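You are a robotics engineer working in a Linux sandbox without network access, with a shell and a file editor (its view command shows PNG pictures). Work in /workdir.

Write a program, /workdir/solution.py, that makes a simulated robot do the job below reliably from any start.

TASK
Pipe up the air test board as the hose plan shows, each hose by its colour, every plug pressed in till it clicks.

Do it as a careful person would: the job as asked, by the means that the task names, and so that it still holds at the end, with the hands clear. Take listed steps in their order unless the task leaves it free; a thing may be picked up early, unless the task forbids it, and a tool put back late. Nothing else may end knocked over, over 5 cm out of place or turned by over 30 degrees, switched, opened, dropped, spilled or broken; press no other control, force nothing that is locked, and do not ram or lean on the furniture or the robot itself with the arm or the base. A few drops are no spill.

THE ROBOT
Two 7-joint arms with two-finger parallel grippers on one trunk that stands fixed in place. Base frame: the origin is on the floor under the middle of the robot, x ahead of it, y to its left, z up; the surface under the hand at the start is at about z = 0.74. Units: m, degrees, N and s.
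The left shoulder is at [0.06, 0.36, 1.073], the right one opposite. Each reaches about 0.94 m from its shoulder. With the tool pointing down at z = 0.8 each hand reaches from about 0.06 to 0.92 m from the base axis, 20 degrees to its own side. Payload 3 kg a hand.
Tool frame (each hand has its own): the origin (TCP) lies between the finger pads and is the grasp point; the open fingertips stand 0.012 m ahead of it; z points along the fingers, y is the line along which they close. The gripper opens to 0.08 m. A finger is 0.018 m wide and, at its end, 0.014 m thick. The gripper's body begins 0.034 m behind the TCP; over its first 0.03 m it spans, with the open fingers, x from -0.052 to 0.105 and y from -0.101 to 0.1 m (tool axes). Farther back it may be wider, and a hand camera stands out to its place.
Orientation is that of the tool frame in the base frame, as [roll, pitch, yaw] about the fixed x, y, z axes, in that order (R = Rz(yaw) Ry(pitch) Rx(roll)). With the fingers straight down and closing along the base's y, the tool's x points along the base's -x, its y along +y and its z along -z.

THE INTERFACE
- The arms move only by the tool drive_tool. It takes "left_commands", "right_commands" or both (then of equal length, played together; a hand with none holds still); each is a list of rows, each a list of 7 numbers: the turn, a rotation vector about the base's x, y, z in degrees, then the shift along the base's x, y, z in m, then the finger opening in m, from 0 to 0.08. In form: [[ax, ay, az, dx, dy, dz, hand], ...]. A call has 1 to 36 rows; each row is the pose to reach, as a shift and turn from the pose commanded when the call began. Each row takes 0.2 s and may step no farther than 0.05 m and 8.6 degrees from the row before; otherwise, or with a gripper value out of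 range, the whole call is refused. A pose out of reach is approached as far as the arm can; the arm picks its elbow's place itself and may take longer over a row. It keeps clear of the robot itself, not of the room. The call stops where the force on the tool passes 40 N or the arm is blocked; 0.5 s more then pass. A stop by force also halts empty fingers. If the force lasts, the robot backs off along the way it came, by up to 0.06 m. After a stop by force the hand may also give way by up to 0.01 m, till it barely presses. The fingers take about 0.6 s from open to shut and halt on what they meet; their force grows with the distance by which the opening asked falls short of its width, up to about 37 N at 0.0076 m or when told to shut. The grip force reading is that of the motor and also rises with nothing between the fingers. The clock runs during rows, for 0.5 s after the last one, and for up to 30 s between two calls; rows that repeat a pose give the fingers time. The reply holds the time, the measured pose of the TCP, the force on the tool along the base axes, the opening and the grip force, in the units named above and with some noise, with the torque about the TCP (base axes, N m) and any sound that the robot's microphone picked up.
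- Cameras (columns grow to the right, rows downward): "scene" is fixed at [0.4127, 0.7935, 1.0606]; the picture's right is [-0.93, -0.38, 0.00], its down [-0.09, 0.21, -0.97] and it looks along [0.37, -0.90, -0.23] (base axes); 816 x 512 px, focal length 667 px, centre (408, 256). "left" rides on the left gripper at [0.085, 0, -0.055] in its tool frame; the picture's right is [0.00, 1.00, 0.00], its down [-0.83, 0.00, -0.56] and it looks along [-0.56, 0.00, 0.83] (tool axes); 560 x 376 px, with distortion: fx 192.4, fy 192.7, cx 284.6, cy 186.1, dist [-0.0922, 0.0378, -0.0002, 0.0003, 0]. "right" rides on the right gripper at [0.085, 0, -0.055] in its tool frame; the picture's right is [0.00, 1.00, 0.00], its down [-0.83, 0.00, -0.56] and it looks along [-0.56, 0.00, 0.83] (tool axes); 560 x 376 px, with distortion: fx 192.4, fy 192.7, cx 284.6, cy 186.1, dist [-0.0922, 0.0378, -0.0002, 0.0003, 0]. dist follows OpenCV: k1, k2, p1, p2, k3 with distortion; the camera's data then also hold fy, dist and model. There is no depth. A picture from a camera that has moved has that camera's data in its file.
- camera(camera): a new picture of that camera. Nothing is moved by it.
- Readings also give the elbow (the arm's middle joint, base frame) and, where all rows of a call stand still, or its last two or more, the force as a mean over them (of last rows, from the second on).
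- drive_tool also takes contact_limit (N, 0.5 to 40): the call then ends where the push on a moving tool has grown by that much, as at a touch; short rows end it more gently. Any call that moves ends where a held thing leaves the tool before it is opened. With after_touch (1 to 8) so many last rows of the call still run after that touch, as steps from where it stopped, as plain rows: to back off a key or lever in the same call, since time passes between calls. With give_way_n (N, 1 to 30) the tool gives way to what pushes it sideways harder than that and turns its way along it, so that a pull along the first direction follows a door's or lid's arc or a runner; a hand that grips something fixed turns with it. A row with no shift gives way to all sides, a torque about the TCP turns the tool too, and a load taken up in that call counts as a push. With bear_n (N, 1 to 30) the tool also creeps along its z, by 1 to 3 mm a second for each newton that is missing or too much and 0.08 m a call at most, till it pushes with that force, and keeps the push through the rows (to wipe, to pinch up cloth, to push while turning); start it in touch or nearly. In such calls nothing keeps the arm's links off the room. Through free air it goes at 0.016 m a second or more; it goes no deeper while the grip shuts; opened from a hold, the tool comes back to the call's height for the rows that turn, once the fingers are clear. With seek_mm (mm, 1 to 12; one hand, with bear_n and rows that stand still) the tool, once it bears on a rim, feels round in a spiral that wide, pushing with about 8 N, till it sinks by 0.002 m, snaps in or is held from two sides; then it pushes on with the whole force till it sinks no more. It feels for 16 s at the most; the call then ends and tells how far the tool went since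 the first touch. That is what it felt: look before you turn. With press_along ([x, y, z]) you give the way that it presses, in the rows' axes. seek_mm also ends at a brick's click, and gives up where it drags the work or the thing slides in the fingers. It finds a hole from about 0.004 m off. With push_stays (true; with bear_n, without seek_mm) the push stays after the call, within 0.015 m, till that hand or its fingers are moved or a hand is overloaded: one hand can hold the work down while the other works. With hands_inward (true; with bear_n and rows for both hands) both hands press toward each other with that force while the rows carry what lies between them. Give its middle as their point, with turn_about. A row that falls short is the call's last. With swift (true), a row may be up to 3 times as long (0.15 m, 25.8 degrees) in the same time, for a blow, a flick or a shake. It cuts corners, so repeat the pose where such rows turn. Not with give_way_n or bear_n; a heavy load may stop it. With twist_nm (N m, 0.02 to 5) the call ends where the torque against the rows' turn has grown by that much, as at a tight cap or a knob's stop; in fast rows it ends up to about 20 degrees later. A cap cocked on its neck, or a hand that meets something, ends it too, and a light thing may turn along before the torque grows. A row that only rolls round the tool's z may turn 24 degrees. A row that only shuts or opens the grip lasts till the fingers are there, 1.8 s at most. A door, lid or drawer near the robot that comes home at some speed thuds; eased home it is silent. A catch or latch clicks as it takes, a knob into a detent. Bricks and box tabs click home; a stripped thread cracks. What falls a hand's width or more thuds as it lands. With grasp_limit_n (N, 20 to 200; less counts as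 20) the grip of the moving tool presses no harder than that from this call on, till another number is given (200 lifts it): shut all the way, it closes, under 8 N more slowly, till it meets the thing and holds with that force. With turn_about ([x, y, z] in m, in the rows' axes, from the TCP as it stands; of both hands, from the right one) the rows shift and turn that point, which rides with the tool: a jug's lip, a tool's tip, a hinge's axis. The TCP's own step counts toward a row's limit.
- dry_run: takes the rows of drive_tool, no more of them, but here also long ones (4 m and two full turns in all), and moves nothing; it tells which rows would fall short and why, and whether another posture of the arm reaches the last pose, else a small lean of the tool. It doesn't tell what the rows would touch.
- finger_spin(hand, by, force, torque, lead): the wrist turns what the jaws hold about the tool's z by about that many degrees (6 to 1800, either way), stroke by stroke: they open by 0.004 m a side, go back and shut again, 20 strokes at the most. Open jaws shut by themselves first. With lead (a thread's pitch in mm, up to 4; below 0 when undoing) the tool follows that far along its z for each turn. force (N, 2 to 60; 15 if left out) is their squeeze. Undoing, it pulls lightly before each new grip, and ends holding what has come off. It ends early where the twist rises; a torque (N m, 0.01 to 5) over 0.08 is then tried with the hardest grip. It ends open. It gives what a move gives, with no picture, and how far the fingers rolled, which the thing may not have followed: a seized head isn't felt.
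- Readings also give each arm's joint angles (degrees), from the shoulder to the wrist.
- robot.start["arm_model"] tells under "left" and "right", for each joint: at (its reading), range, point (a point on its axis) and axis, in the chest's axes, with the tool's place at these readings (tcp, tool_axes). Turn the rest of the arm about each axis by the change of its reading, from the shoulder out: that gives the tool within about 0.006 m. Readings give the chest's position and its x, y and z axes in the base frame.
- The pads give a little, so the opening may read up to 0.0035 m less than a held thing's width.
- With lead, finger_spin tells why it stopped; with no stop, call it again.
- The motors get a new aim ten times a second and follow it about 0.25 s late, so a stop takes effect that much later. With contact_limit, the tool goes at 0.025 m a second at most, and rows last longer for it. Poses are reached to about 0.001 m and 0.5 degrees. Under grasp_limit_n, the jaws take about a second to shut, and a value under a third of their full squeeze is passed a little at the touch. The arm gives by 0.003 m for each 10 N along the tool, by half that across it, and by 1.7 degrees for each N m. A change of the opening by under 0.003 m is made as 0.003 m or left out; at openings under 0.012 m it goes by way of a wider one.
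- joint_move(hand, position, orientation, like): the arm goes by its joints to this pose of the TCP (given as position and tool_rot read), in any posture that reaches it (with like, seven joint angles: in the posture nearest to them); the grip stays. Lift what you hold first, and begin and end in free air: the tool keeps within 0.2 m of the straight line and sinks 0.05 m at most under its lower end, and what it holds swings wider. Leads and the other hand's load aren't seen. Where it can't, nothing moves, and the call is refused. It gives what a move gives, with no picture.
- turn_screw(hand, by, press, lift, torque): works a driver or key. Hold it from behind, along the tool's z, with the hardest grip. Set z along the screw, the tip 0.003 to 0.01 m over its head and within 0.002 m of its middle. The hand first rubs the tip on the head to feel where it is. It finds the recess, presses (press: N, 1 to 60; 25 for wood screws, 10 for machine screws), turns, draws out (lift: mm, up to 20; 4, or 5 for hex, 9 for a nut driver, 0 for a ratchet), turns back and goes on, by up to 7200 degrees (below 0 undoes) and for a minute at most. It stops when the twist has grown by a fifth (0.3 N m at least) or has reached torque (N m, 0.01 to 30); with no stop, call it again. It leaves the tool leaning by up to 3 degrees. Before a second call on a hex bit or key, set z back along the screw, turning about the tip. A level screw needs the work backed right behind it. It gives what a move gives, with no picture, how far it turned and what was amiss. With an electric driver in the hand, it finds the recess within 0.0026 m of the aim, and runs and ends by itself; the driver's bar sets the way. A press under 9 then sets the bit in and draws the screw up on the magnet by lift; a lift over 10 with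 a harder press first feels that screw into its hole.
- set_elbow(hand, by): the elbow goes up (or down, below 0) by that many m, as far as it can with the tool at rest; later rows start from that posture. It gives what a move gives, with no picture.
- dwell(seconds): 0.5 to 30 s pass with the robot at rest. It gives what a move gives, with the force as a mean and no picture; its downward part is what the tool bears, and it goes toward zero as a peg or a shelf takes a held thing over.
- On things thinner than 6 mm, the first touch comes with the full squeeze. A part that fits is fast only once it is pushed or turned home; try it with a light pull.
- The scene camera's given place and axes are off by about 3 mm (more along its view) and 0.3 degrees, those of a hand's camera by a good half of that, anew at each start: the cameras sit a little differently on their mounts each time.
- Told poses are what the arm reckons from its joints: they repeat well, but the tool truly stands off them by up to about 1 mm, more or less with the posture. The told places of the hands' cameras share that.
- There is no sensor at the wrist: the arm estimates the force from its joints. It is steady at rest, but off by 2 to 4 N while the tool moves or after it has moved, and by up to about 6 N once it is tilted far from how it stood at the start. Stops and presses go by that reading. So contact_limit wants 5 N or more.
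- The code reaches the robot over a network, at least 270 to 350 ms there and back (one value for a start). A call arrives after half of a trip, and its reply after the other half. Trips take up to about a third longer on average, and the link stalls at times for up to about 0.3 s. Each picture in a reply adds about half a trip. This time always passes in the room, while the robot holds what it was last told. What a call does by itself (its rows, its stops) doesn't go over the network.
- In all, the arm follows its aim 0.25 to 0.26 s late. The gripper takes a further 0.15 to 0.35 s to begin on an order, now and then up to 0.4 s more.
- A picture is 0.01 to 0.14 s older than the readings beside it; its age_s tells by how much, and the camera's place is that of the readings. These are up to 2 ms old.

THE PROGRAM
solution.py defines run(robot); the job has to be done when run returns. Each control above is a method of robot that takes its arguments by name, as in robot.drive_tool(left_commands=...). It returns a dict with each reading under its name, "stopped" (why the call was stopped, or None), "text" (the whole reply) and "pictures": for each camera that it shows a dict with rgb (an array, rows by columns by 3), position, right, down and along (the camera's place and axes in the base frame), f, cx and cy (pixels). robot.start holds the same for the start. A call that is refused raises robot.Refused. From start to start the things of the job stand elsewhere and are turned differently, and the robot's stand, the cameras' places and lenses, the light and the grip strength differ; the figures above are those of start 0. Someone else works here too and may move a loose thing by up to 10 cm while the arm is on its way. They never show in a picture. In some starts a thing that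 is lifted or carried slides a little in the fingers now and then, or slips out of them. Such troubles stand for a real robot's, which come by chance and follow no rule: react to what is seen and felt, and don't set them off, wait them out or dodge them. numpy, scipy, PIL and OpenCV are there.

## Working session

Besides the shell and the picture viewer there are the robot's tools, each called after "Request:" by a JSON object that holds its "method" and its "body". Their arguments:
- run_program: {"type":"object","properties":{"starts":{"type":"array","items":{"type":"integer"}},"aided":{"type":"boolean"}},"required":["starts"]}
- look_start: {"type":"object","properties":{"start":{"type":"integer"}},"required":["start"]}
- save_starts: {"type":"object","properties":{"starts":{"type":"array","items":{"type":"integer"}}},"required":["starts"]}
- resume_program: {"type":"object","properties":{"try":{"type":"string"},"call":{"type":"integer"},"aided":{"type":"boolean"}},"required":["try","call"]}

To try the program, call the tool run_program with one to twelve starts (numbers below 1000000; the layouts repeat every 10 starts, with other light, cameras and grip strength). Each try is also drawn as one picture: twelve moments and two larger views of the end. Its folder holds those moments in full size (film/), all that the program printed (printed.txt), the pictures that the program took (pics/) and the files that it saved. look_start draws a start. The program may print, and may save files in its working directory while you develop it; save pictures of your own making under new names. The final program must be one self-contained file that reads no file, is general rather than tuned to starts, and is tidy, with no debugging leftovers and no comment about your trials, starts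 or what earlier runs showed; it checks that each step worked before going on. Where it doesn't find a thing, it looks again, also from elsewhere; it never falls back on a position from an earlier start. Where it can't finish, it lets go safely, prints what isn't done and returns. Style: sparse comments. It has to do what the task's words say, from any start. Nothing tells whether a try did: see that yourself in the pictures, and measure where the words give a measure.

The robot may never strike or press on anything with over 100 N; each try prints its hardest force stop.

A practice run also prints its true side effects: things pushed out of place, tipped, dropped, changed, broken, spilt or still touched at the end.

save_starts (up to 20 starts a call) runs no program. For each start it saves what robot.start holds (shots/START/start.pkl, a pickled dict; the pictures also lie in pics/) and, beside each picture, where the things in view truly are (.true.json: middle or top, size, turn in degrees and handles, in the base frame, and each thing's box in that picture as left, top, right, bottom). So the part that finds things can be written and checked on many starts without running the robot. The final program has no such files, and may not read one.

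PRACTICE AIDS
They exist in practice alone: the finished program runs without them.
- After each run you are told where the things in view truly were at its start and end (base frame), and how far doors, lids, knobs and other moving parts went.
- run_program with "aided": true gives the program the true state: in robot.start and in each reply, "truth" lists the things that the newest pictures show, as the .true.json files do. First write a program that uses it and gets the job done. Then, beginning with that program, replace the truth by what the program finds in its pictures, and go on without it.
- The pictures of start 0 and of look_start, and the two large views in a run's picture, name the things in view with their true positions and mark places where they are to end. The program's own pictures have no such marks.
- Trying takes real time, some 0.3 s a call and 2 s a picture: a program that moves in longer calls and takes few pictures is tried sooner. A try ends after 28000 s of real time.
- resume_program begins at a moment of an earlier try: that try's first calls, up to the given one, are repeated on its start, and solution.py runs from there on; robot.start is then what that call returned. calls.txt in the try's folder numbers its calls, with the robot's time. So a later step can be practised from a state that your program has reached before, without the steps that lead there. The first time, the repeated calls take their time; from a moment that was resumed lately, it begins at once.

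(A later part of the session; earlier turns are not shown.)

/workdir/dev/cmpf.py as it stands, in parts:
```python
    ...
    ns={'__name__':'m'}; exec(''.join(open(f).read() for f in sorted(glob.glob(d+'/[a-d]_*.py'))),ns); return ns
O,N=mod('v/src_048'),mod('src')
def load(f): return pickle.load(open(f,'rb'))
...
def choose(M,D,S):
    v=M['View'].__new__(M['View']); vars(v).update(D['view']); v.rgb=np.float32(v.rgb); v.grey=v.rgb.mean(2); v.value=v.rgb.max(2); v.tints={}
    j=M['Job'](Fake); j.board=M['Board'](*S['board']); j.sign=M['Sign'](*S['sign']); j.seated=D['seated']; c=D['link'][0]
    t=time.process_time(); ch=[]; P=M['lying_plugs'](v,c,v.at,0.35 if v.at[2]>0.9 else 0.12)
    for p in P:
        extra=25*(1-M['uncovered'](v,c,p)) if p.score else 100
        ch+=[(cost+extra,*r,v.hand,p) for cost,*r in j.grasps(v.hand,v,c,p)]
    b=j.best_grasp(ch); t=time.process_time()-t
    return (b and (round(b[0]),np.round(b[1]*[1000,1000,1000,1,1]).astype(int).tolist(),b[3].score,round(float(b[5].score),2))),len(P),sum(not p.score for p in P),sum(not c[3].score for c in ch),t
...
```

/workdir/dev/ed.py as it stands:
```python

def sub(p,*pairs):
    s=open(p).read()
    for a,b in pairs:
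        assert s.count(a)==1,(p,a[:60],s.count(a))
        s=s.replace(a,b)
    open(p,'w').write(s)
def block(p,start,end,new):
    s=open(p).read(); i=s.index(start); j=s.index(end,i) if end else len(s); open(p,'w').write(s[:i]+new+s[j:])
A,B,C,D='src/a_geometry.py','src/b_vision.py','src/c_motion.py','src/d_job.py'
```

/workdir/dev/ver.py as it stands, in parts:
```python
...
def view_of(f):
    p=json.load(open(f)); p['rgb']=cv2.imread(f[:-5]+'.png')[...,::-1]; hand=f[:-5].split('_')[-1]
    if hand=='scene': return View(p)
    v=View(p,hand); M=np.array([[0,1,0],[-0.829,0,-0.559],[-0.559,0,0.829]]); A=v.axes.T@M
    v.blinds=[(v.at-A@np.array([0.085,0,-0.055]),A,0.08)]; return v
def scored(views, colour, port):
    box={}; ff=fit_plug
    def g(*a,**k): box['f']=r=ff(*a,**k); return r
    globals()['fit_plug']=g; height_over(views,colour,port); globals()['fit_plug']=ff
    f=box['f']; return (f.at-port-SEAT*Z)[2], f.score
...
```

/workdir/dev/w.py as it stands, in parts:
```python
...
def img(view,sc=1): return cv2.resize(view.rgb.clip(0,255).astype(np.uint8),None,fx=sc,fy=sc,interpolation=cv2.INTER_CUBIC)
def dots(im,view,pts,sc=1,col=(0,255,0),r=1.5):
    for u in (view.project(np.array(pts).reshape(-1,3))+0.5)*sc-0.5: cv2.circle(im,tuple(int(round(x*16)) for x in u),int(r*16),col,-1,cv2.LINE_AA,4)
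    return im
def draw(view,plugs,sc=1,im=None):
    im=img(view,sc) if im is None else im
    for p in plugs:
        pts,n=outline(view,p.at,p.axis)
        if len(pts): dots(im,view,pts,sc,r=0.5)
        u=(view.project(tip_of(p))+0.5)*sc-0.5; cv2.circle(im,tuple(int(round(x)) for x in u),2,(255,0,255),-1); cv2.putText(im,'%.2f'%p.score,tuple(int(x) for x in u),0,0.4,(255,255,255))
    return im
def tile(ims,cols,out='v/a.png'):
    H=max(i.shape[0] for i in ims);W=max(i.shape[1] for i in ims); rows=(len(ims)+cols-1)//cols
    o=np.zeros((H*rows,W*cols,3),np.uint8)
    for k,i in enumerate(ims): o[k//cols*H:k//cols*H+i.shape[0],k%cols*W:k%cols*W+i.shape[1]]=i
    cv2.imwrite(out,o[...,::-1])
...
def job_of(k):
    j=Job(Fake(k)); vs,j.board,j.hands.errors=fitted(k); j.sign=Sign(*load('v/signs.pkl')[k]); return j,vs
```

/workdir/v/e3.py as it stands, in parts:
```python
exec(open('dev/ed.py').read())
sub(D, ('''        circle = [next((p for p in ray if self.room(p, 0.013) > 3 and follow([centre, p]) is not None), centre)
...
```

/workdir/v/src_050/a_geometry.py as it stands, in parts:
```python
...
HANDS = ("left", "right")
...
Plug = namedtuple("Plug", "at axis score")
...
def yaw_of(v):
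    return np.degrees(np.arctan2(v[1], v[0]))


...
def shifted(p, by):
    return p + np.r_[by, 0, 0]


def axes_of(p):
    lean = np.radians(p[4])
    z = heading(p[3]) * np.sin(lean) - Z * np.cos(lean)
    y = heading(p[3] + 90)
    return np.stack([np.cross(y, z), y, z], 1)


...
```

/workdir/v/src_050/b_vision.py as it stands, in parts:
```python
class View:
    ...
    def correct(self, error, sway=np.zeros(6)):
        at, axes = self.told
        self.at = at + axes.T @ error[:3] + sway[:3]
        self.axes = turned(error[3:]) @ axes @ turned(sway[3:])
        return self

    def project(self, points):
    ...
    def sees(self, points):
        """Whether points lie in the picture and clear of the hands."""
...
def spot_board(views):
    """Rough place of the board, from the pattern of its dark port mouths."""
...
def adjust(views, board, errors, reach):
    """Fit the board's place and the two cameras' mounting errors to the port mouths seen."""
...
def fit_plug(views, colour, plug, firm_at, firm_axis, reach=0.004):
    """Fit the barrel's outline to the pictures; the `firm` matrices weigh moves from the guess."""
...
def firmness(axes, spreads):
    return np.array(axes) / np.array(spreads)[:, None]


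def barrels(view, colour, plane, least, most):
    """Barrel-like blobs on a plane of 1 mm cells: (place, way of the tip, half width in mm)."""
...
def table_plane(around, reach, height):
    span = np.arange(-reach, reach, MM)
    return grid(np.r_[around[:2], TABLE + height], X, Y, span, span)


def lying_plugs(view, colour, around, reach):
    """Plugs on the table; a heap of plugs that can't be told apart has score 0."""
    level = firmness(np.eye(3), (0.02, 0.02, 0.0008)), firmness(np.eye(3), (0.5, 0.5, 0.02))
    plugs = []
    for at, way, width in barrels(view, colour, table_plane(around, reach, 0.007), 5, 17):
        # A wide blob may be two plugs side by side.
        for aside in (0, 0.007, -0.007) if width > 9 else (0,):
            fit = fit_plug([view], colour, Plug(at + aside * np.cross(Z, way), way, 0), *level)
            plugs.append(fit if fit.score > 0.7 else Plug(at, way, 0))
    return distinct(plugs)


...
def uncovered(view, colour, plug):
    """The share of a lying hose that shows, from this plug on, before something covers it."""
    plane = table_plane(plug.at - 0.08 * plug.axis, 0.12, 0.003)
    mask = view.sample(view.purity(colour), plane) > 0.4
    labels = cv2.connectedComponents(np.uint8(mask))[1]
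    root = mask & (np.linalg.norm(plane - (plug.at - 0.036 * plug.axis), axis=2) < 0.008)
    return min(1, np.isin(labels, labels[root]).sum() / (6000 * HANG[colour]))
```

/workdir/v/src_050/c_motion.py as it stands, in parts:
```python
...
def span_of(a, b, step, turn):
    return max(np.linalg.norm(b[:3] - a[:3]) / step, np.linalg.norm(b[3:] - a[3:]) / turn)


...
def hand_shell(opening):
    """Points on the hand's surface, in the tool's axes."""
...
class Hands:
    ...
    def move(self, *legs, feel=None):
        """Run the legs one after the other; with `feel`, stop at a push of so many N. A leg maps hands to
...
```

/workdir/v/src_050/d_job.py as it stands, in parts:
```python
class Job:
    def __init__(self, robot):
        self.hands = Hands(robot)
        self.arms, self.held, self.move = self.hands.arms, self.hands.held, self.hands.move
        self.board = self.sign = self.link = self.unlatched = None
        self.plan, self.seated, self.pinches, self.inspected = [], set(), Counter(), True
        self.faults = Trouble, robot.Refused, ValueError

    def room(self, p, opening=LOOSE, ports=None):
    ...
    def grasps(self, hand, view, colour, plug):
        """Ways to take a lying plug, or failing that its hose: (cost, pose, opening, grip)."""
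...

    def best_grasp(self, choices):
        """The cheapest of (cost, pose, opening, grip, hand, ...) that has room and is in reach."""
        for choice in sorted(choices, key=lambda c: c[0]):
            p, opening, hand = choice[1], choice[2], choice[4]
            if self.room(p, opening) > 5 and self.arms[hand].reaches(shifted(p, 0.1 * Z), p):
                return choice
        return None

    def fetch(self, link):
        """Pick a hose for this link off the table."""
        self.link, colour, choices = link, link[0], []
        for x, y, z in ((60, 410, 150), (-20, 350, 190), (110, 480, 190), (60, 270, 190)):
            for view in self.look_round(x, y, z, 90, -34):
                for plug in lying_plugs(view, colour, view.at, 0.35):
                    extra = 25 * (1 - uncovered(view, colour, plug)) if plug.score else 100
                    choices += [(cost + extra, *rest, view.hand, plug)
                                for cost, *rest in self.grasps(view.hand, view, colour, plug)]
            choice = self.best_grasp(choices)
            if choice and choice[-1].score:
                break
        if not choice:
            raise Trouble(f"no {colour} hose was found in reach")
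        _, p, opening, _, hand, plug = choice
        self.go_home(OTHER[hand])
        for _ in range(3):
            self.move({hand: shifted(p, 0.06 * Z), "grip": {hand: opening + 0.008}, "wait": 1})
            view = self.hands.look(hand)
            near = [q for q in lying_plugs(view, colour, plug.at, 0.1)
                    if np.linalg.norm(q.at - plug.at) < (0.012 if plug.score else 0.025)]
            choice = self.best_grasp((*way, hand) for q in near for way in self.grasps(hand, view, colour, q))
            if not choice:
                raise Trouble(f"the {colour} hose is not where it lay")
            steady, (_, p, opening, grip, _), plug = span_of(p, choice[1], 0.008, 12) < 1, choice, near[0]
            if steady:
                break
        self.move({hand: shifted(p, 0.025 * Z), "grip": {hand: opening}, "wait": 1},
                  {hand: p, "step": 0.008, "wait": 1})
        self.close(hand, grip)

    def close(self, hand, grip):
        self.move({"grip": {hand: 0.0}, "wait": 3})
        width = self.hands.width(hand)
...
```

```bash
cd /workdir && cat > /tmp/t.py <<'E'
exec(open('dev/ver.py').read().split("if __name__")[0])
d='runs/050_start159'
fs=[f for f in sorted(glob.glob(d+'/pics/*.json')) if not f.split('/')[-1].startswith('000')]
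first=[view_of(f) for f in fs[:6]]; b=spot_board(first[:2]); E={h:np.zeros(6) for h in HANDS}
for r in (0.007,0.003): b,E,m=adjust(first,b,E,r)
j,_=job_of(9); j.board=b
ims=[]
for n in ('192','195','202','205','213','216','280','283','285'):
    v=view_of(f'{d}/pics/{n}_right.json'); v.correct(E['right']); c='blue'
    P=[p for p in lying_plugs(v,c,np.array([0.705,-0.35,0.747]),0.1)]
    print(n,np.round(v.at*1000),[(np.round(p.at*1000),round(float(yaw_of(p.axis))),round(float(p.score),2),round(uncovered(v,c,p),2)) for p in P])
    for p in P:
        ch=j.best_grasp((*w,'right') for w in j.grasps('right',v,c,p)); print('    ',ch and (round(ch[0]),np.round(ch[1]*[1000,1000,1000,1,1]),ch[3].score))
    im=draw(v,P,3); u=(v.project(np.array([0.705,-0.365,0.747]))*3).astype(int); x0=max(0,u[0]-260);y0=max(0,u[1]-260)
    ims.append(im[y0:y0+520,x0:x0+520][::-1,::-1])
tile(ims,3)
E
rm -f v/a.png; python3 /tmp/t.py
```

```text
192 [ 725. -432. 1040.] [(array([ 713., -351.,  747.]), 74, 0.84, 1), (array([ 698., -348.,  747.]), 66, 0.75, 1)]
     (46, array([ 701., -399.,  754., -101.,    0.]), 0)
     (40, array([ 695., -355.,  756., -144.,  -45.]), 1)
195 [ 712. -344.  915.] [(array([ 714., -352.,  747.]), 74, 1.0, np.float64(0.04))]
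     (45, array([ 681., -389.,  754., -113.,    0.]), 0)
202 [ 725. -433. 1040.] [(array([ 714., -352.,  747.]), 75, 0.87, 1), (array([ 698., -348.,  747.]), 66, 0.75, 1)]
     (45, array([ 701., -399.,  754., -102.,    0.]), 0)
     (44, array([ 695., -355.,  756., -144.,  -45.]), 1)
205 [ 712. -343.  915.] [(array([ 714., -352.,  747.]), 74, 1.0, np.float64(0.04))]
     (45, array([ 681., -389.,  754., -113.,    0.]), 0)
213 [ 726. -432. 1041.] [(array([ 714., -352.,  747.]), 75, 0.87, 1), (array([ 698., -348.,  747.]), 66, 0.76, 1)]
     (46, array([ 701., -399.,  754., -102.,    0.]), 0)
     (40, array([ 695., -355.,  756., -144.,  -45.]), 1)
216 [ 712. -343.  915.] [(array([ 714., -352.,  747.]), 74, 1.0, np.float64(0.03))]
     (45, array([ 681., -389.,  754., -114.,    0.]), 0)
280 [ 726. -432. 1041.] [(array([ 714., -352.,  747.]), 75, 0.87, 1), (array([ 698., -348.,  747.]), 67, 0.78, 1)]
     (46, array([ 701., -399.,  754., -101.,    0.]), 0)
     (42, array([ 695., -355.,  756., -143.,  -45.]), 1)
283 [ 712. -343.  916.] [(array([ 714., -352.,  747.]), 75, 1.0, np.float64(0.03)), (array([ 698., -349.,  747.]), 67, 0.73, np.float64(0.25))]
     (45, array([ 681., -389.,  754., -113.,    0.]), 0)
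     (45, array([ 678., -394.,  754., -115.,    0.]), 0)
285 [ 715. -318.  869.] [(array([ 714., -353.,  746.]), 74, 0.96, np.float64(0.33))]
     (46, array([ 701., -401.,  754., -102.,    0.]), 0)
```

View /workdir/v/a.png

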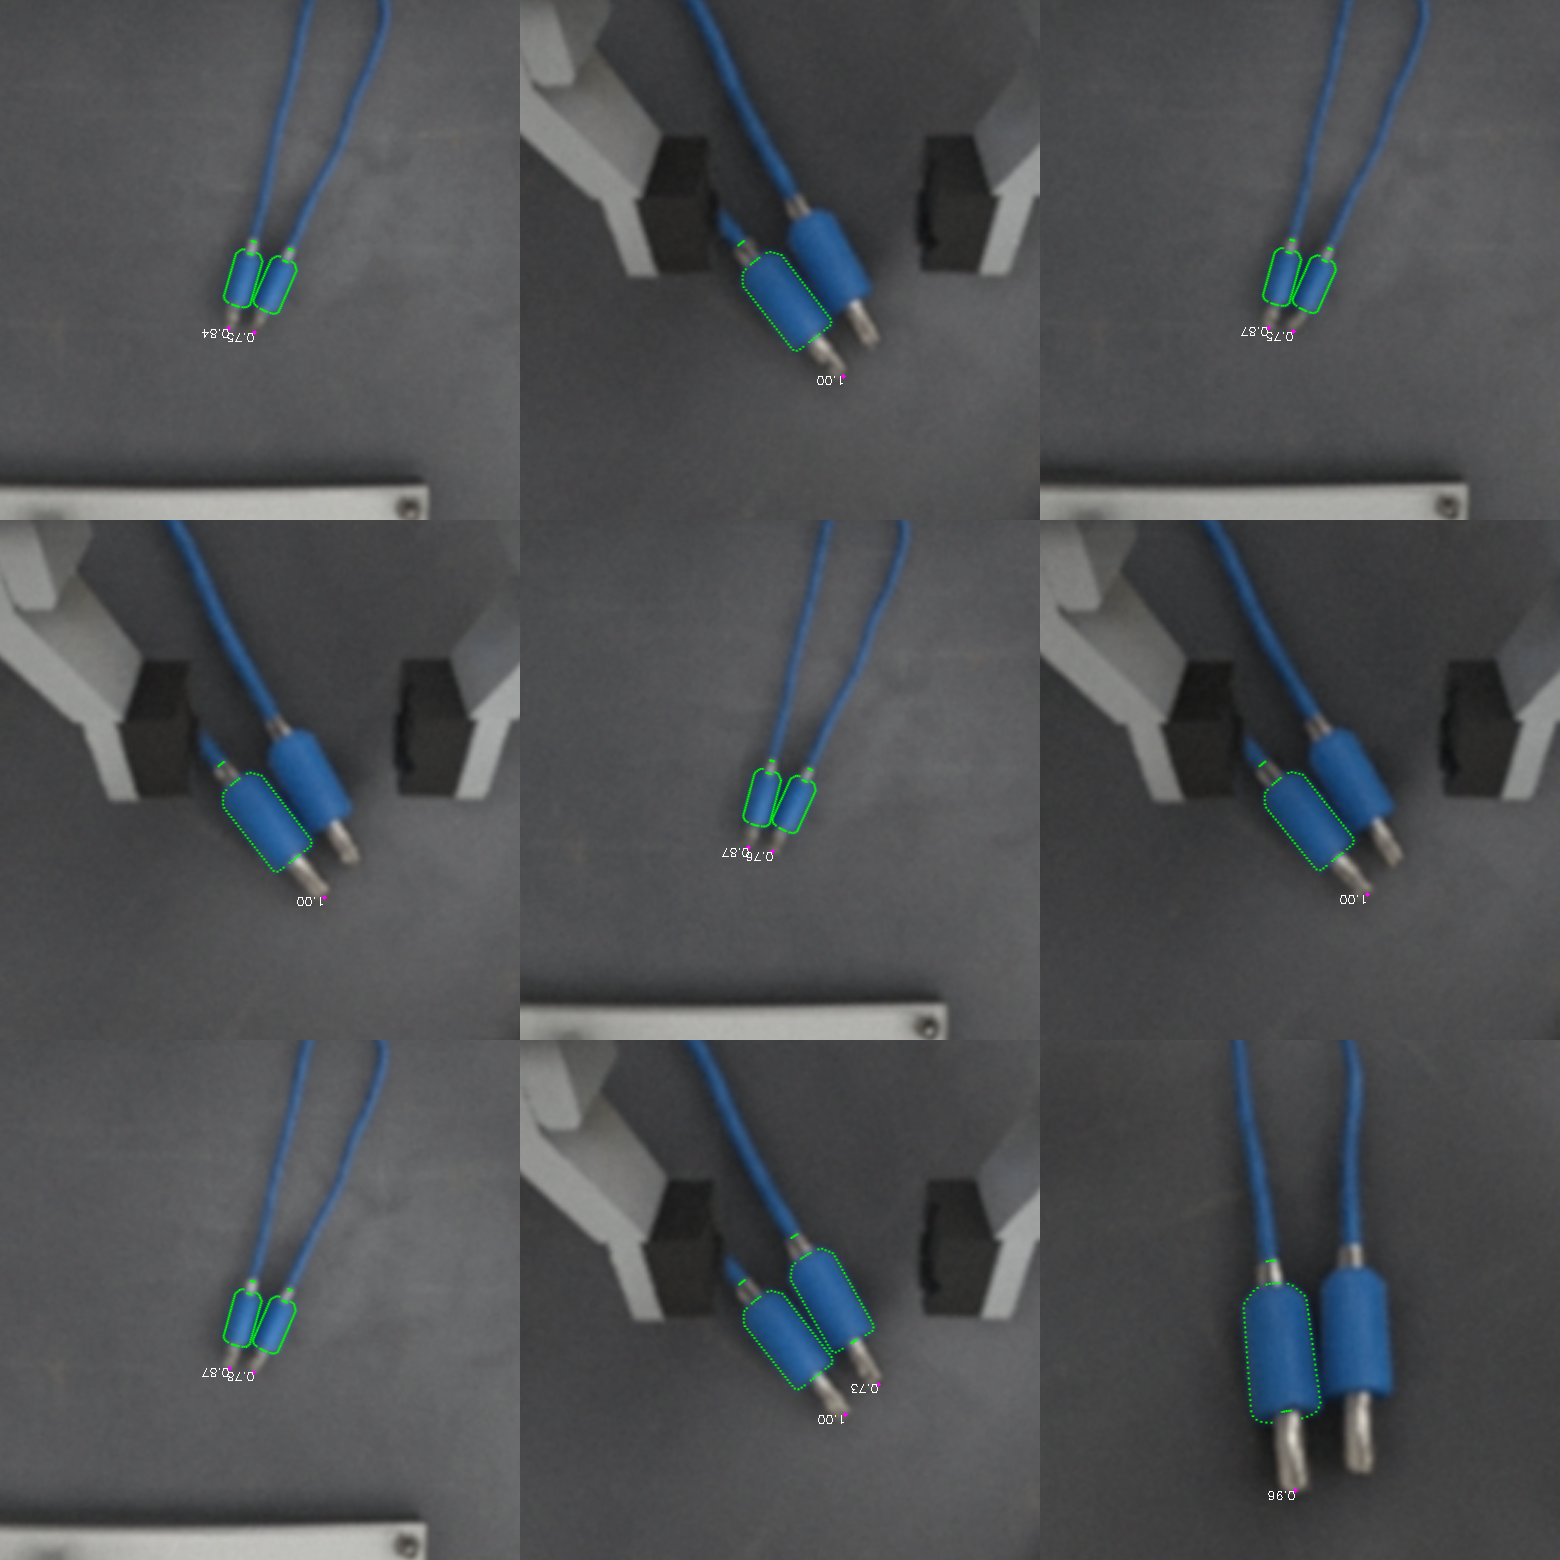

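```bash
cd /workdir && cat > /tmp/t2.py <<'E'
exec(open('dev/ver.py').read().split("if __name__")[0])
d='runs/050_start159'
fs=[f for f in sorted(glob.glob(d+'/pics/*.json')) if not f.split('/')[-1].startswith('000')]
first=[view_of(f) for f in fs[:6]]; b=spot_board(first[:2]); E={h:np.zeros(6) for h in HANDS}
for r in (0.007,0.003): b,E,m=adjust(first,b,E,r)
level = firmness(np.eye(3), (0.02, 0.02, 0.0008)), firmness(np.eye(3), (0.5, 0.5, 0.02))
for n in ('192','195','205','216','283','285'):
    v=view_of(f'{d}/pics/{n}_right.json'); v.correct(E['right']); c='blue'
    print(n)
    for at,way,w in barrels(v,c,table_plane(np.array([0.705,-0.35,0.747]),0.1,0.007),5,17):
        print('  ',np.round(at*1000),round(float(yaw_of(way))),w,[(np.round(f.at[:2]*1000),round(float(yaw_of(f.axis))),round(float(f.score),2)) for a in (0,0.007,-0.007,0.014,-0.014) for f in [fit_plug([v],c,Plug(at+a*np.cross(Z,way),way,0),*level)]])
E
python3 /tmp/t2.py; python3 dev/ver.py 050; cat runs/050_start169/printed.txt; grep -n -i "stop" runs/050_start169/calls.txt | head
```

```text
192
   [ 708. -349.  747.] 54 13.590698 [(array([ 713., -351.]), 74, 0.84), (array([ 698., -348.]), 66, 0.75), (array([ 713., -351.]), 74, 0.84), (array([ 698., -348.]), 67, 0.75), (array([ 713., -351.]), 74, 0.84)]
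195
   [ 711. -349.  747.] 54 11.587599 [(array([ 714., -352.]), 74, 1.0), (array([ 699., -349.]), 66, 0.52), (array([ 714., -352.]), 74, 1.0), (array([ 700., -345.]), 66, 0.34), (array([ 714., -352.]), 74, 1.0)]
205
   [ 711. -349.  747.] 54 11.587599 [(array([ 714., -352.]), 74, 1.0), (array([ 699., -349.]), 67, 0.49), (array([ 714., -352.]), 74, 1.0), (array([ 701., -343.]), 66, 0.28), (array([ 714., -352.]), 74, 1.0)]
216
   [ 711. -349.  747.] 54 11.587599 [(array([ 714., -352.]), 74, 1.0), (array([ 698., -349.]), 66, 0.49), (array([ 714., -352.]), 74, 1.0), (array([ 701., -344.]), 66, 0.3), (array([ 714., -352.]), 74, 1.0)]
283
   [ 710. -349.  747.] 54 11.984499 [(array([ 714., -352.]), 75, 1.0), (array([ 698., -349.]), 67, 0.73), (array([ 714., -352.]), 75, 1.0), (array([ 700., -345.]), 66, 0.34), (array([ 714., -352.]), 74, 1.0)]
285
   [ 713. -349.  747.] 48 10.596899 [(array([ 714., -353.]), 74, 0.96), (array([ 700., -345.]), 67, 0.31), (array([ 714., -352.]), 74, 0.95), (array([ 702., -341.]), 67, 0.21), (array([ 714., -352.]), 74, 0.96)]
050_start150 SO-0.7 SB+0.8 GO-0.2 PO-0.7? PB-0.2 GB-0.3 1A-0.0 2A-0.9 3A+0.1 1B-0.4 2B-0.5 3B-0.9 AA-0.7 PP+0.0 open -
050_start151 SO+0.8 SB+0.5 GO-0.2 PO-0.4 PB-0.3 GB+0.1 1A+0.1 2A-0.1 3A+0.1 1B-0.3 2B-0.4 3B-0.2 AA-0.1 PP-0.0 open -
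050_start152 SO-0.1 SB-0.5 GO-0.4 PO-0.9 PB-0.3 GB-0.5 1A-0.3 2A+0.0 3A+0.7 1B-0.6 2B-0.5 3B-0.7 AA-0.5 PP-0.4 open -
050_start153 SO-0.6 SB+0.0 GO-0.5 PO-0.3 PB+0.4 GB+0.1 1A+0.3 2A-0.4 3A+0.6 1B-0.4 2B-0.7 3B+0.1 AA-0.6 PP-0.0 open -
050_start154 SO-1.0 SB-0.5 GO-0.7 PO-0.7 PB+0.1 GB-0.8 1A-1.0 2A-1.1 3A+0.2 1B-1.1 2B-0.7 3B-0.0 AA-1.3 PP-0.7 open -
050_start155 SO+0.0 SB-0.1 GO-0.2 PO-0.5 PB-0.2 GB-0.4 1A-0.1 2A-0.5 3A+0.0 1B-0.8 2B-0.5 3B-0.1 AA-0.7 PP-0.2 open -
050_start156 SO-0.9 SB-1.1 GO-0.4 PO-0.2 PB-0.2 GB-0.9 1A-1.1 2A-1.0 3A-0.3 1B-1.0 2B-1.4 3B-0.5 AA-1.3 PP-1.0 open -
050_start157 SO+0.4 SB+0.1 GO-0.4 PO-0.8 PB-0.2 GB-0.2 1A-1.1 2A-0.5 3A-0.4 1B-0.9 2B-0.8 3B-0.3 AA-0.8 PP-0.7 open -
050_start158 SO-0.6? SB-0.3 GO-1.3 PO-0.3 PB-0.0 GB-0.9 1A-0.7 2A-0.5 3A+0.1 1B-0.9 2B-0.7 3B+0.1 AA-0.9 PP-0.5 open -
050_start159 SO-2.0? SB-2.0? GO-0.9 PO-2.0? PB-2.0? GB-2.0? 1A-2.0? 2A-7.3? 3A-1.2 1B-2.0? 2B-2.0? 3B-1.5 AA-2.0? PP-2.0? open {'PUSHER BACK'}
050_start169 SO-1.0 SB-1.0 GO-1.0 PO-0.4 PB+0.2 GB-0.3 1A-0.7 2A-0.1 3A+0.1 1B-0.4 2B-0.7 3B-0.3 AA+0.1 PP-0.4 open -
050_start179 SO-1.3 SB+0.8 GO+0.1 PO-0.7? PB+1.5 GB+0.3 1A-0.1 2A-0.2 3A+0.0 1B-0.3 2B-0.5 3B-0.7 AA+0.2 PP+0.2 open -
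Trying again: stopped in row 7 
```

View /workdir/v/a.png

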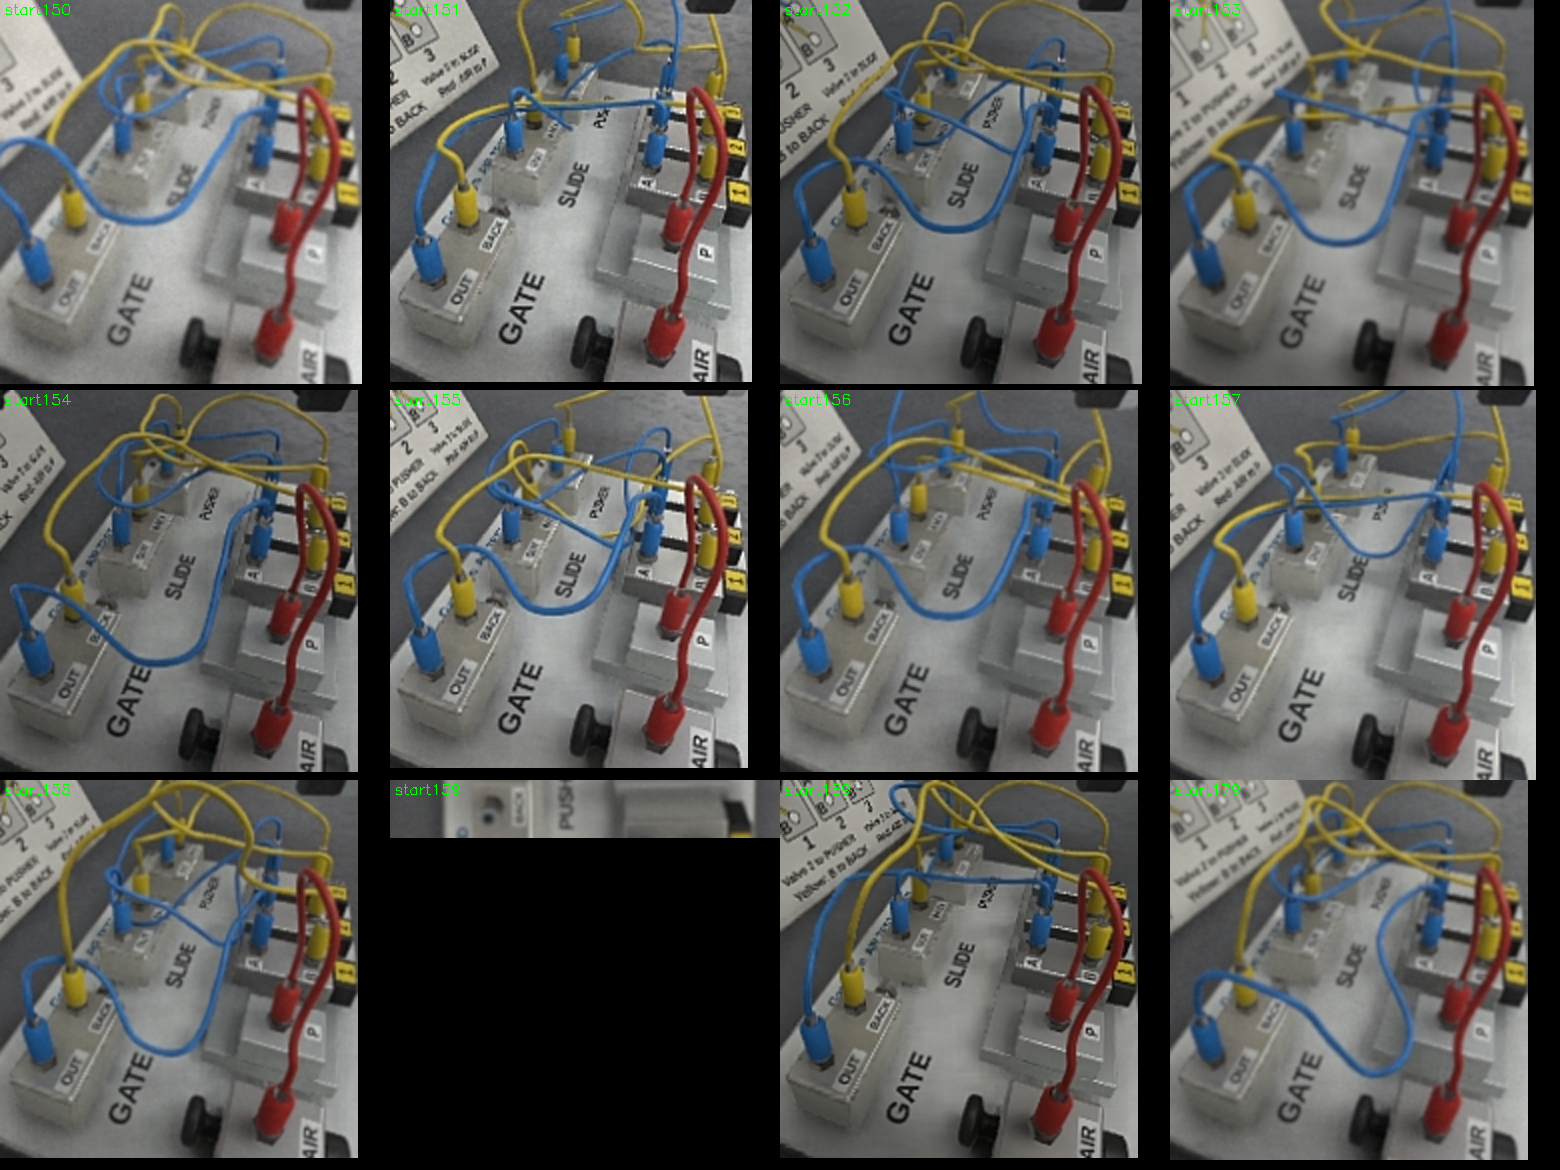

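```bash
cd /workdir && cat > /tmp/e.py <<'E'
exec(open('dev/ed.py').read())
sub(B,('''            plugs.append(fit if''','''            if 0.3 < fit.score <= 0.7:
                fit = fit_plug([view], colour, fit, *level)
            plugs.append(fit if'''))
sub(D,('''        self.faults = Trouble, robot.Refused, ValueError
''','''        self.missed, self.faults = [], (Trouble, robot.Refused, ValueError)
'''),
('''    def best_grasp(self, choices):
        """The cheapest of (cost, pose, opening, grip, hand, ...) that has room and is in reach."""
        for choice in sorted(choices, key=lambda c: c[0]):
''','''    def best_grasp(self, choices, missed):
        """The cheapest of (cost, pose, opening, grip, hand, ...) that has room and is in reach.

        Poses that have come to nothing before cost more."""
        for choice in sorted(choices, key=lambda c: c[0] + 25 * sum(span_of(c[1], p, 0.012, 90) < 1 for p in missed)):
'''),
('''        self.link, colour, choices = link, link[0], []
''','''        self.link, colour, choices, missed = link, link[0], [], list(self.missed)
'''),
('''            choice = self.best_grasp(choices)
            if choice and choice[-1].score:
''','''            choice = self.best_grasp(choices, missed)
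            if choice and choice[-1].score and not missed:
'''),
('''        for _ in range(3):
            self.move({hand: shifted(p, 0.06 * Z)''','''        for _ in range(3):
            self.missed.append(p)
            self.move({hand: shifted(p, 0.06 * Z)'''),
('''            choice = self.best_grasp((*way, hand) for q in near for way in self.grasps(hand, view, colour, q))
''','''            ways = [(*way, hand) for q in near for way in self.grasps(hand, view, colour, q)]
            choice = self.best_grasp(ways, missed)
'''),
('''        self.close(hand, grip)

    def close''','''        self.close(hand, grip)
        self.missed.clear()

    def close'''))
E
python3 /tmp/e.py; sed -i 's/j.best_grasp((\*w,.right.) for w in j.grasps(.right.,v,c,p))/j.best_grasp([(*w,"right") for w in j.grasps("right",v,c,p)],[])/' /tmp/t.py; python3 /tmp/t.py; sed -i "s/mod('v\/src_048')/mod('v\/src_050')/; s/b=j.best_grasp(ch);/b=j.best_grasp(ch,[]) if M is N else j.best_grasp(ch);/" dev/cmpf.py; OMP_NUM_THREADS=1 python3 dev/cmpf.py 048 046 044 043 042 | tail -30
```

```text
192 [ 725. -432. 1040.] [(array([ 713., -351.,  747.]), 74, 0.84, 1), (array([ 698., -348.,  747.]), 66, 0.75, 1)]
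     (46, array([ 701., -399.,  754., -101.,    0.]), 0)
     (40, array([ 695., -355.,  756., -144.,  -45.]), 1)
195 [ 712. -344.  915.] [(array([ 714., -352.,  747.]), 74, 1.0, np.float64(0.04)), (array([ 698., -349.,  747.]), 66, 0.89, np.float64(0.26))]
     (45, array([ 681., -389.,  754., -113.,    0.]), 0)
     (45, array([ 678., -395.,  754., -116.,    0.]), 0)
202 [ 725. -433. 1040.] [(array([ 714., -352.,  747.]), 75, 0.87, 1), (array([ 698., -348.,  747.]), 66, 0.75, 1)]
     (45, array([ 701., -399.,  754., -102.,    0.]), 0)
     (44, array([ 695., -355.,  756., -144.,  -45.]), 1)
205 [ 712. -343.  915.] [(array([ 714., -352.,  747.]), 74, 1.0, np.float64(0.04)), (array([ 699., -349.,  747.]), 66, 0.88, np.float64(0.26))]
     (45, array([ 681., -389.,  754., -113.,    0.]), 0)
     (45, array([ 678., -394.,  754., -116.,    0.]), 0)
213 [ 726. -432. 1041.] [(array([ 714., -352.,  747.]), 75, 0.87, 1), (array([ 698., -348.,  747.]), 66, 0.76, 1)]
     (46, array([ 701., -399.,  754., -102.,    0.]), 0)
     (40, array([ 695., -355.,  756., -144.,  -45.]), 1)
216 [ 712. -343.  915.] [(array([ 714., -352.,  747.]), 74, 1.0, np.float64(0.03)), (array([ 698., -349.,  747.]), 67, 0.91, np.float64(0.25))]
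     (45, array([ 681., -389.,  754., -114.,    0.]), 0)
     (45, array([ 678., -394.,  754., -117.,    0.]), 0)
280 [ 726. -432. 1041.] [(array([ 714., -352.,  747.]), 75, 0.87, 1), (array([ 698., -348.,  747.]), 67, 0.78, 1)]
     (46, array([ 701., -399.,  754., -101.,    0.]), 0)
     (42, array([ 695., -355.,  756., -143.,  -45.]), 1)
283 [ 712. -343.  916.] [(array([ 714., -352.,  747.]), 75, 1.0, np.float64(0.03)), (array([ 698., -349.,  747.]), 67, 0.73, np.float64(0.25))]
     (45, array([ 681., -389.,  754., -113.,    0.]), 0)
     (45, array([ 678., -394.,  754., -115.,    0.]), 0)
285 [ 715. -318.  869.] [(array([ 714., -353.,  746.]), 74, 0.96, np.float64(0.33)), (array([ 698., -349.,  746.]), 67, 0.84, np.float64(0.59))]
     (46, array([ 701., -401.,  754., -102.,    0.]), 0)
     (46, array([ 678., -395.,  754., -117.,    0.]), 0)
043_start109/v0151 blue ((45, [700, -400, 754, -101, 0], 0, 0.97), 1, 0, 6) ((39, [693, -356, 756, -145, -45], 1, 0.86), 2, 0, 12)
830 829 strands per plug old/new 3.062528735632184 3.067586206896552 heaps 872 time 0.18192630056746978 0.20047770585180702 1.1314770250000095
```

```bash
cd /workdir && cat > /tmp/t3.py <<'E'
exec(open('dev/ver.py').read().split("if __name__")[0])
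import sys
d='runs/050_start179'
fs=[f for f in sorted(glob.glob(d+'/pics/*.json')) if not f.split('/')[-1].startswith('000')]
first=[view_of(f) for f in fs[:6]]; b=spot_board(first[:2]); E={h:np.zeros(6) for h in HANDS}
for r in (0.007,0.003): b,E,m=adjust(first,b,E,r)
port=b.port('PUSHER BACK'); ims=[]
for f in fs[-46:]:
    v=view_of(f); v.correct(E[v.hand])
    if v.sees(port+0.012*Z) and np.linalg.norm(v.at-port)<0.3:
        h,s=scored([v],'yellow',port); print(f[-14:],round(np.linalg.norm(v.at-port),2),round(h*1000,1),round(s,2))
        if s>0.4:
            u=(v.project(port+0.01*Z)*5).astype(int); im=img(v,5); x0=max(0,u[0]-130);y0=max(0,u[1]-130); im=im[y0:y0+260,x0:x0+260][::-1,::-1].copy(); cv2.putText(im,f[-14:-5]+f' {h*1000:.1f}',(4,14),0,0.5,(0,255,0),1); ims.append(im)
tile(ims,5)
E
rm -f v/a.png; python3 /tmp/t3.py; python3 - <<'E'
import json,glob
L=[l.split() for l in open('/workdir/runs/050_start169/calls.txt') if l[0].isdigit()]
print(' '.join({'drive_tool':'d','camera':'c','joint_move':'J'}[l[3]]+(f'[{l[0]}]' if int(l[0])%20==0 else '') for l in L))
E
```

```text
/262_left.json 0.25 3.0 0.02
263_right.json 0.11 5.2 0.0
/269_left.json 0.26 -0.2 0.06
270_right.json 0.11 -0.4 0.7
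/277_left.json 0.28 -1.2 0.91
278_right.json 0.21 0.0 0.95
/283_left.json 0.28 -1.0 0.34
284_right.json 0.22 -0.4 0.89
/312_left.json 0.29 -2.4 0.42
/314_left.json 0.27 -2.1 0.47
/316_left.json 0.27 -2.3 0.46
344_right.json 0.29 -0.6 0.6
350_right.json 0.29 -0.6 0.64
403_right.json 0.28 0.9 0.86
406_right.json 0.25 0.0 0.92
d c c d c c d J J d c c d c c d d c d d[20] d d d c d c d c d d d d d d c c d d d d[40] c c d d d d c c d d d d c c d d J d c c[60] d d c d d d d d c d c d c d d d d d d c[80] c d d d d d c c d d d d c c d d d d c c[100] d d J d c c d d c d d d d d c d c d c d[120] d d d c c d d d d d c c d d J d d c c d[140] d d d c c d d J d c c d d c d d d d d c[160] d c d c d d d d d c d c d c d c d d d d[180] c c d d d d c c d d J d d c c d d d d c[200] c d d J d c c d d c d d d d d c c d d c[220] d d d d d c d c d c d d d d c c d d d d[240] c c d d J d d c c d d d d c c d d J d c[260] c d d c d d d d c d c d c d d d d d c d[280] c d c d d d d d d c c d d d d d d c c d[300] d J d d c c d d d d c c d d J d c c d d[320] c d d d d d c d c d c d d d d c c d d d[340] d c c d d J d d c c d d d d c c d d J d[360] c c d c c d d
```

View /workdir/v/a.png

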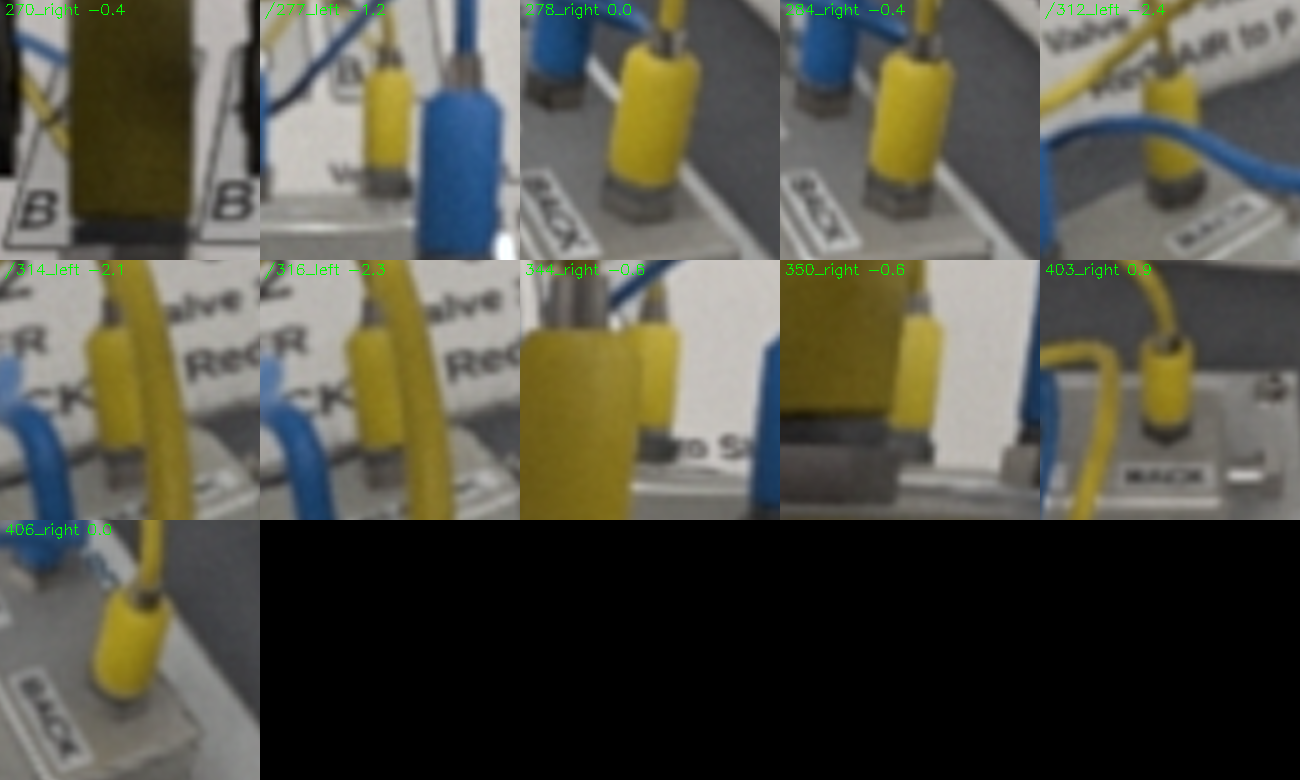

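```bash
cd /workdir && cat > /tmp/t4.py <<'E'
exec(open('dev/ver.py').read().split("if __name__")[0])
d='runs/050_start169'
fs=[f for f in sorted(glob.glob(d+'/pics/*.json')) if not f.split('/')[-1].startswith('000')]
L=[l.split() for l in open(d+'/calls.txt') if l[0].isdigit()]; cams=[int(l[0]) for l in L if l[3]=='camera']; F=dict(zip(cams,fs))
first=[view_of(f) for f in fs[:6]]; b=spot_board(first[:2]); E={h:np.zeros(6) for h in HANDS}
for r in (0.007,0.003): b,E,m=adjust(first,b,E,r)
j,_=job_of(9); j.board=b; ims=[]
for n in [c for c in cams if 205<=c<=221]:
    v=view_of(F[n]); v.correct(E[v.hand]); c='yellow'
    P=lying_plugs(v,c,v.at,0.3 if v.at[2]>0.95 else 0.12); P=[p for p in P if p.score]
    print(n,F[n][-14:],np.round(v.at*1000),[(np.round(p.at*1000),round(float(yaw_of(p.axis))),round(float(p.score),2)) for p in P])
    ch=j.best_grasp([(*w,v.hand) for p in P for w in j.grasps(v.hand,v,c,p)],[]); print('    ',ch and (round(ch[0]),np.round(ch[1]*[1000,1000,1000,1,1]),ch[2],ch[3].score))
    if ch:
        im=draw(v,P,3); p=ch[1]; pts=p[:3]+hand_shell(ch[2])@axes_of(p).T; dots(im,v,pts[pts[:,2]<0.757],3,(255,0,0),0.8)
        u=(v.project(np.r_[p[:2],0.747])*3).astype(int); x0=max(0,u[0]-260);y0=max(0,u[1]-260); ims.append(im[y0:y0+520,x0:x0+520][::-1,::-1])
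tile(ims,3)
E
rm -f v/a.png; python3 /tmp/t4.py; sed -n '208,222p' runs/050_start169/calls.txt
```

```text
206 /246_left.json [ 723.  309. 1041.] [(array([776., 226., 747.]), -91, 1.0), (array([757., 225., 747.]), -87, 0.96), (array([836., 231., 747.]), -63, 0.96), (array([886., 279., 747.]), -47, 0.96)]
     (1, array([832., 238., 756., 117., -45.]), 0.022, 1)
207 247_right.json [ 725. -431. 1038.] []
     None
210 /251_left.json [840. 218. 915.] [(array([835., 232., 747.]), -63, 1.0)]
     (1, array([832., 239., 756., 117., -45.]), 0.022, 1)
216 /257_left.json [ 722.  311. 1042.] [(array([757., 225., 747.]), -87, 1.0), (array([776., 226., 747.]), -92, 1.0), (array([835., 231., 747.]), -63, 0.97), (array([886., 279., 747.]), -47, 0.96)]
     (1, array([832., 238., 756., 117., -45.]), 0.022, 1)
217 258_right.json [ 725. -430. 1039.] []
     None
220 /261_left.json [841. 219. 916.] [(array([836., 231., 747.]), -63, 1.0)]
     (1, array([832., 239., 756., 117., -45.]), 0.022, 1)
208 627.8 s drive_tool
209 630.1 s drive_tool
210 630.4 s camera
211 633.1 s drive_tool
212 634.8 s drive_tool
213 643.8 s drive_tool
214 649.1 s drive_tool
215 653.1 s drive_tool
216 653.5 s camera
217 654.1 s camera
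218 659.0 s drive_tool
219 661.3 s drive_tool
220 661.8 s camera
221 664.3 s drive_tool
222 666.5 s drive_tool
```

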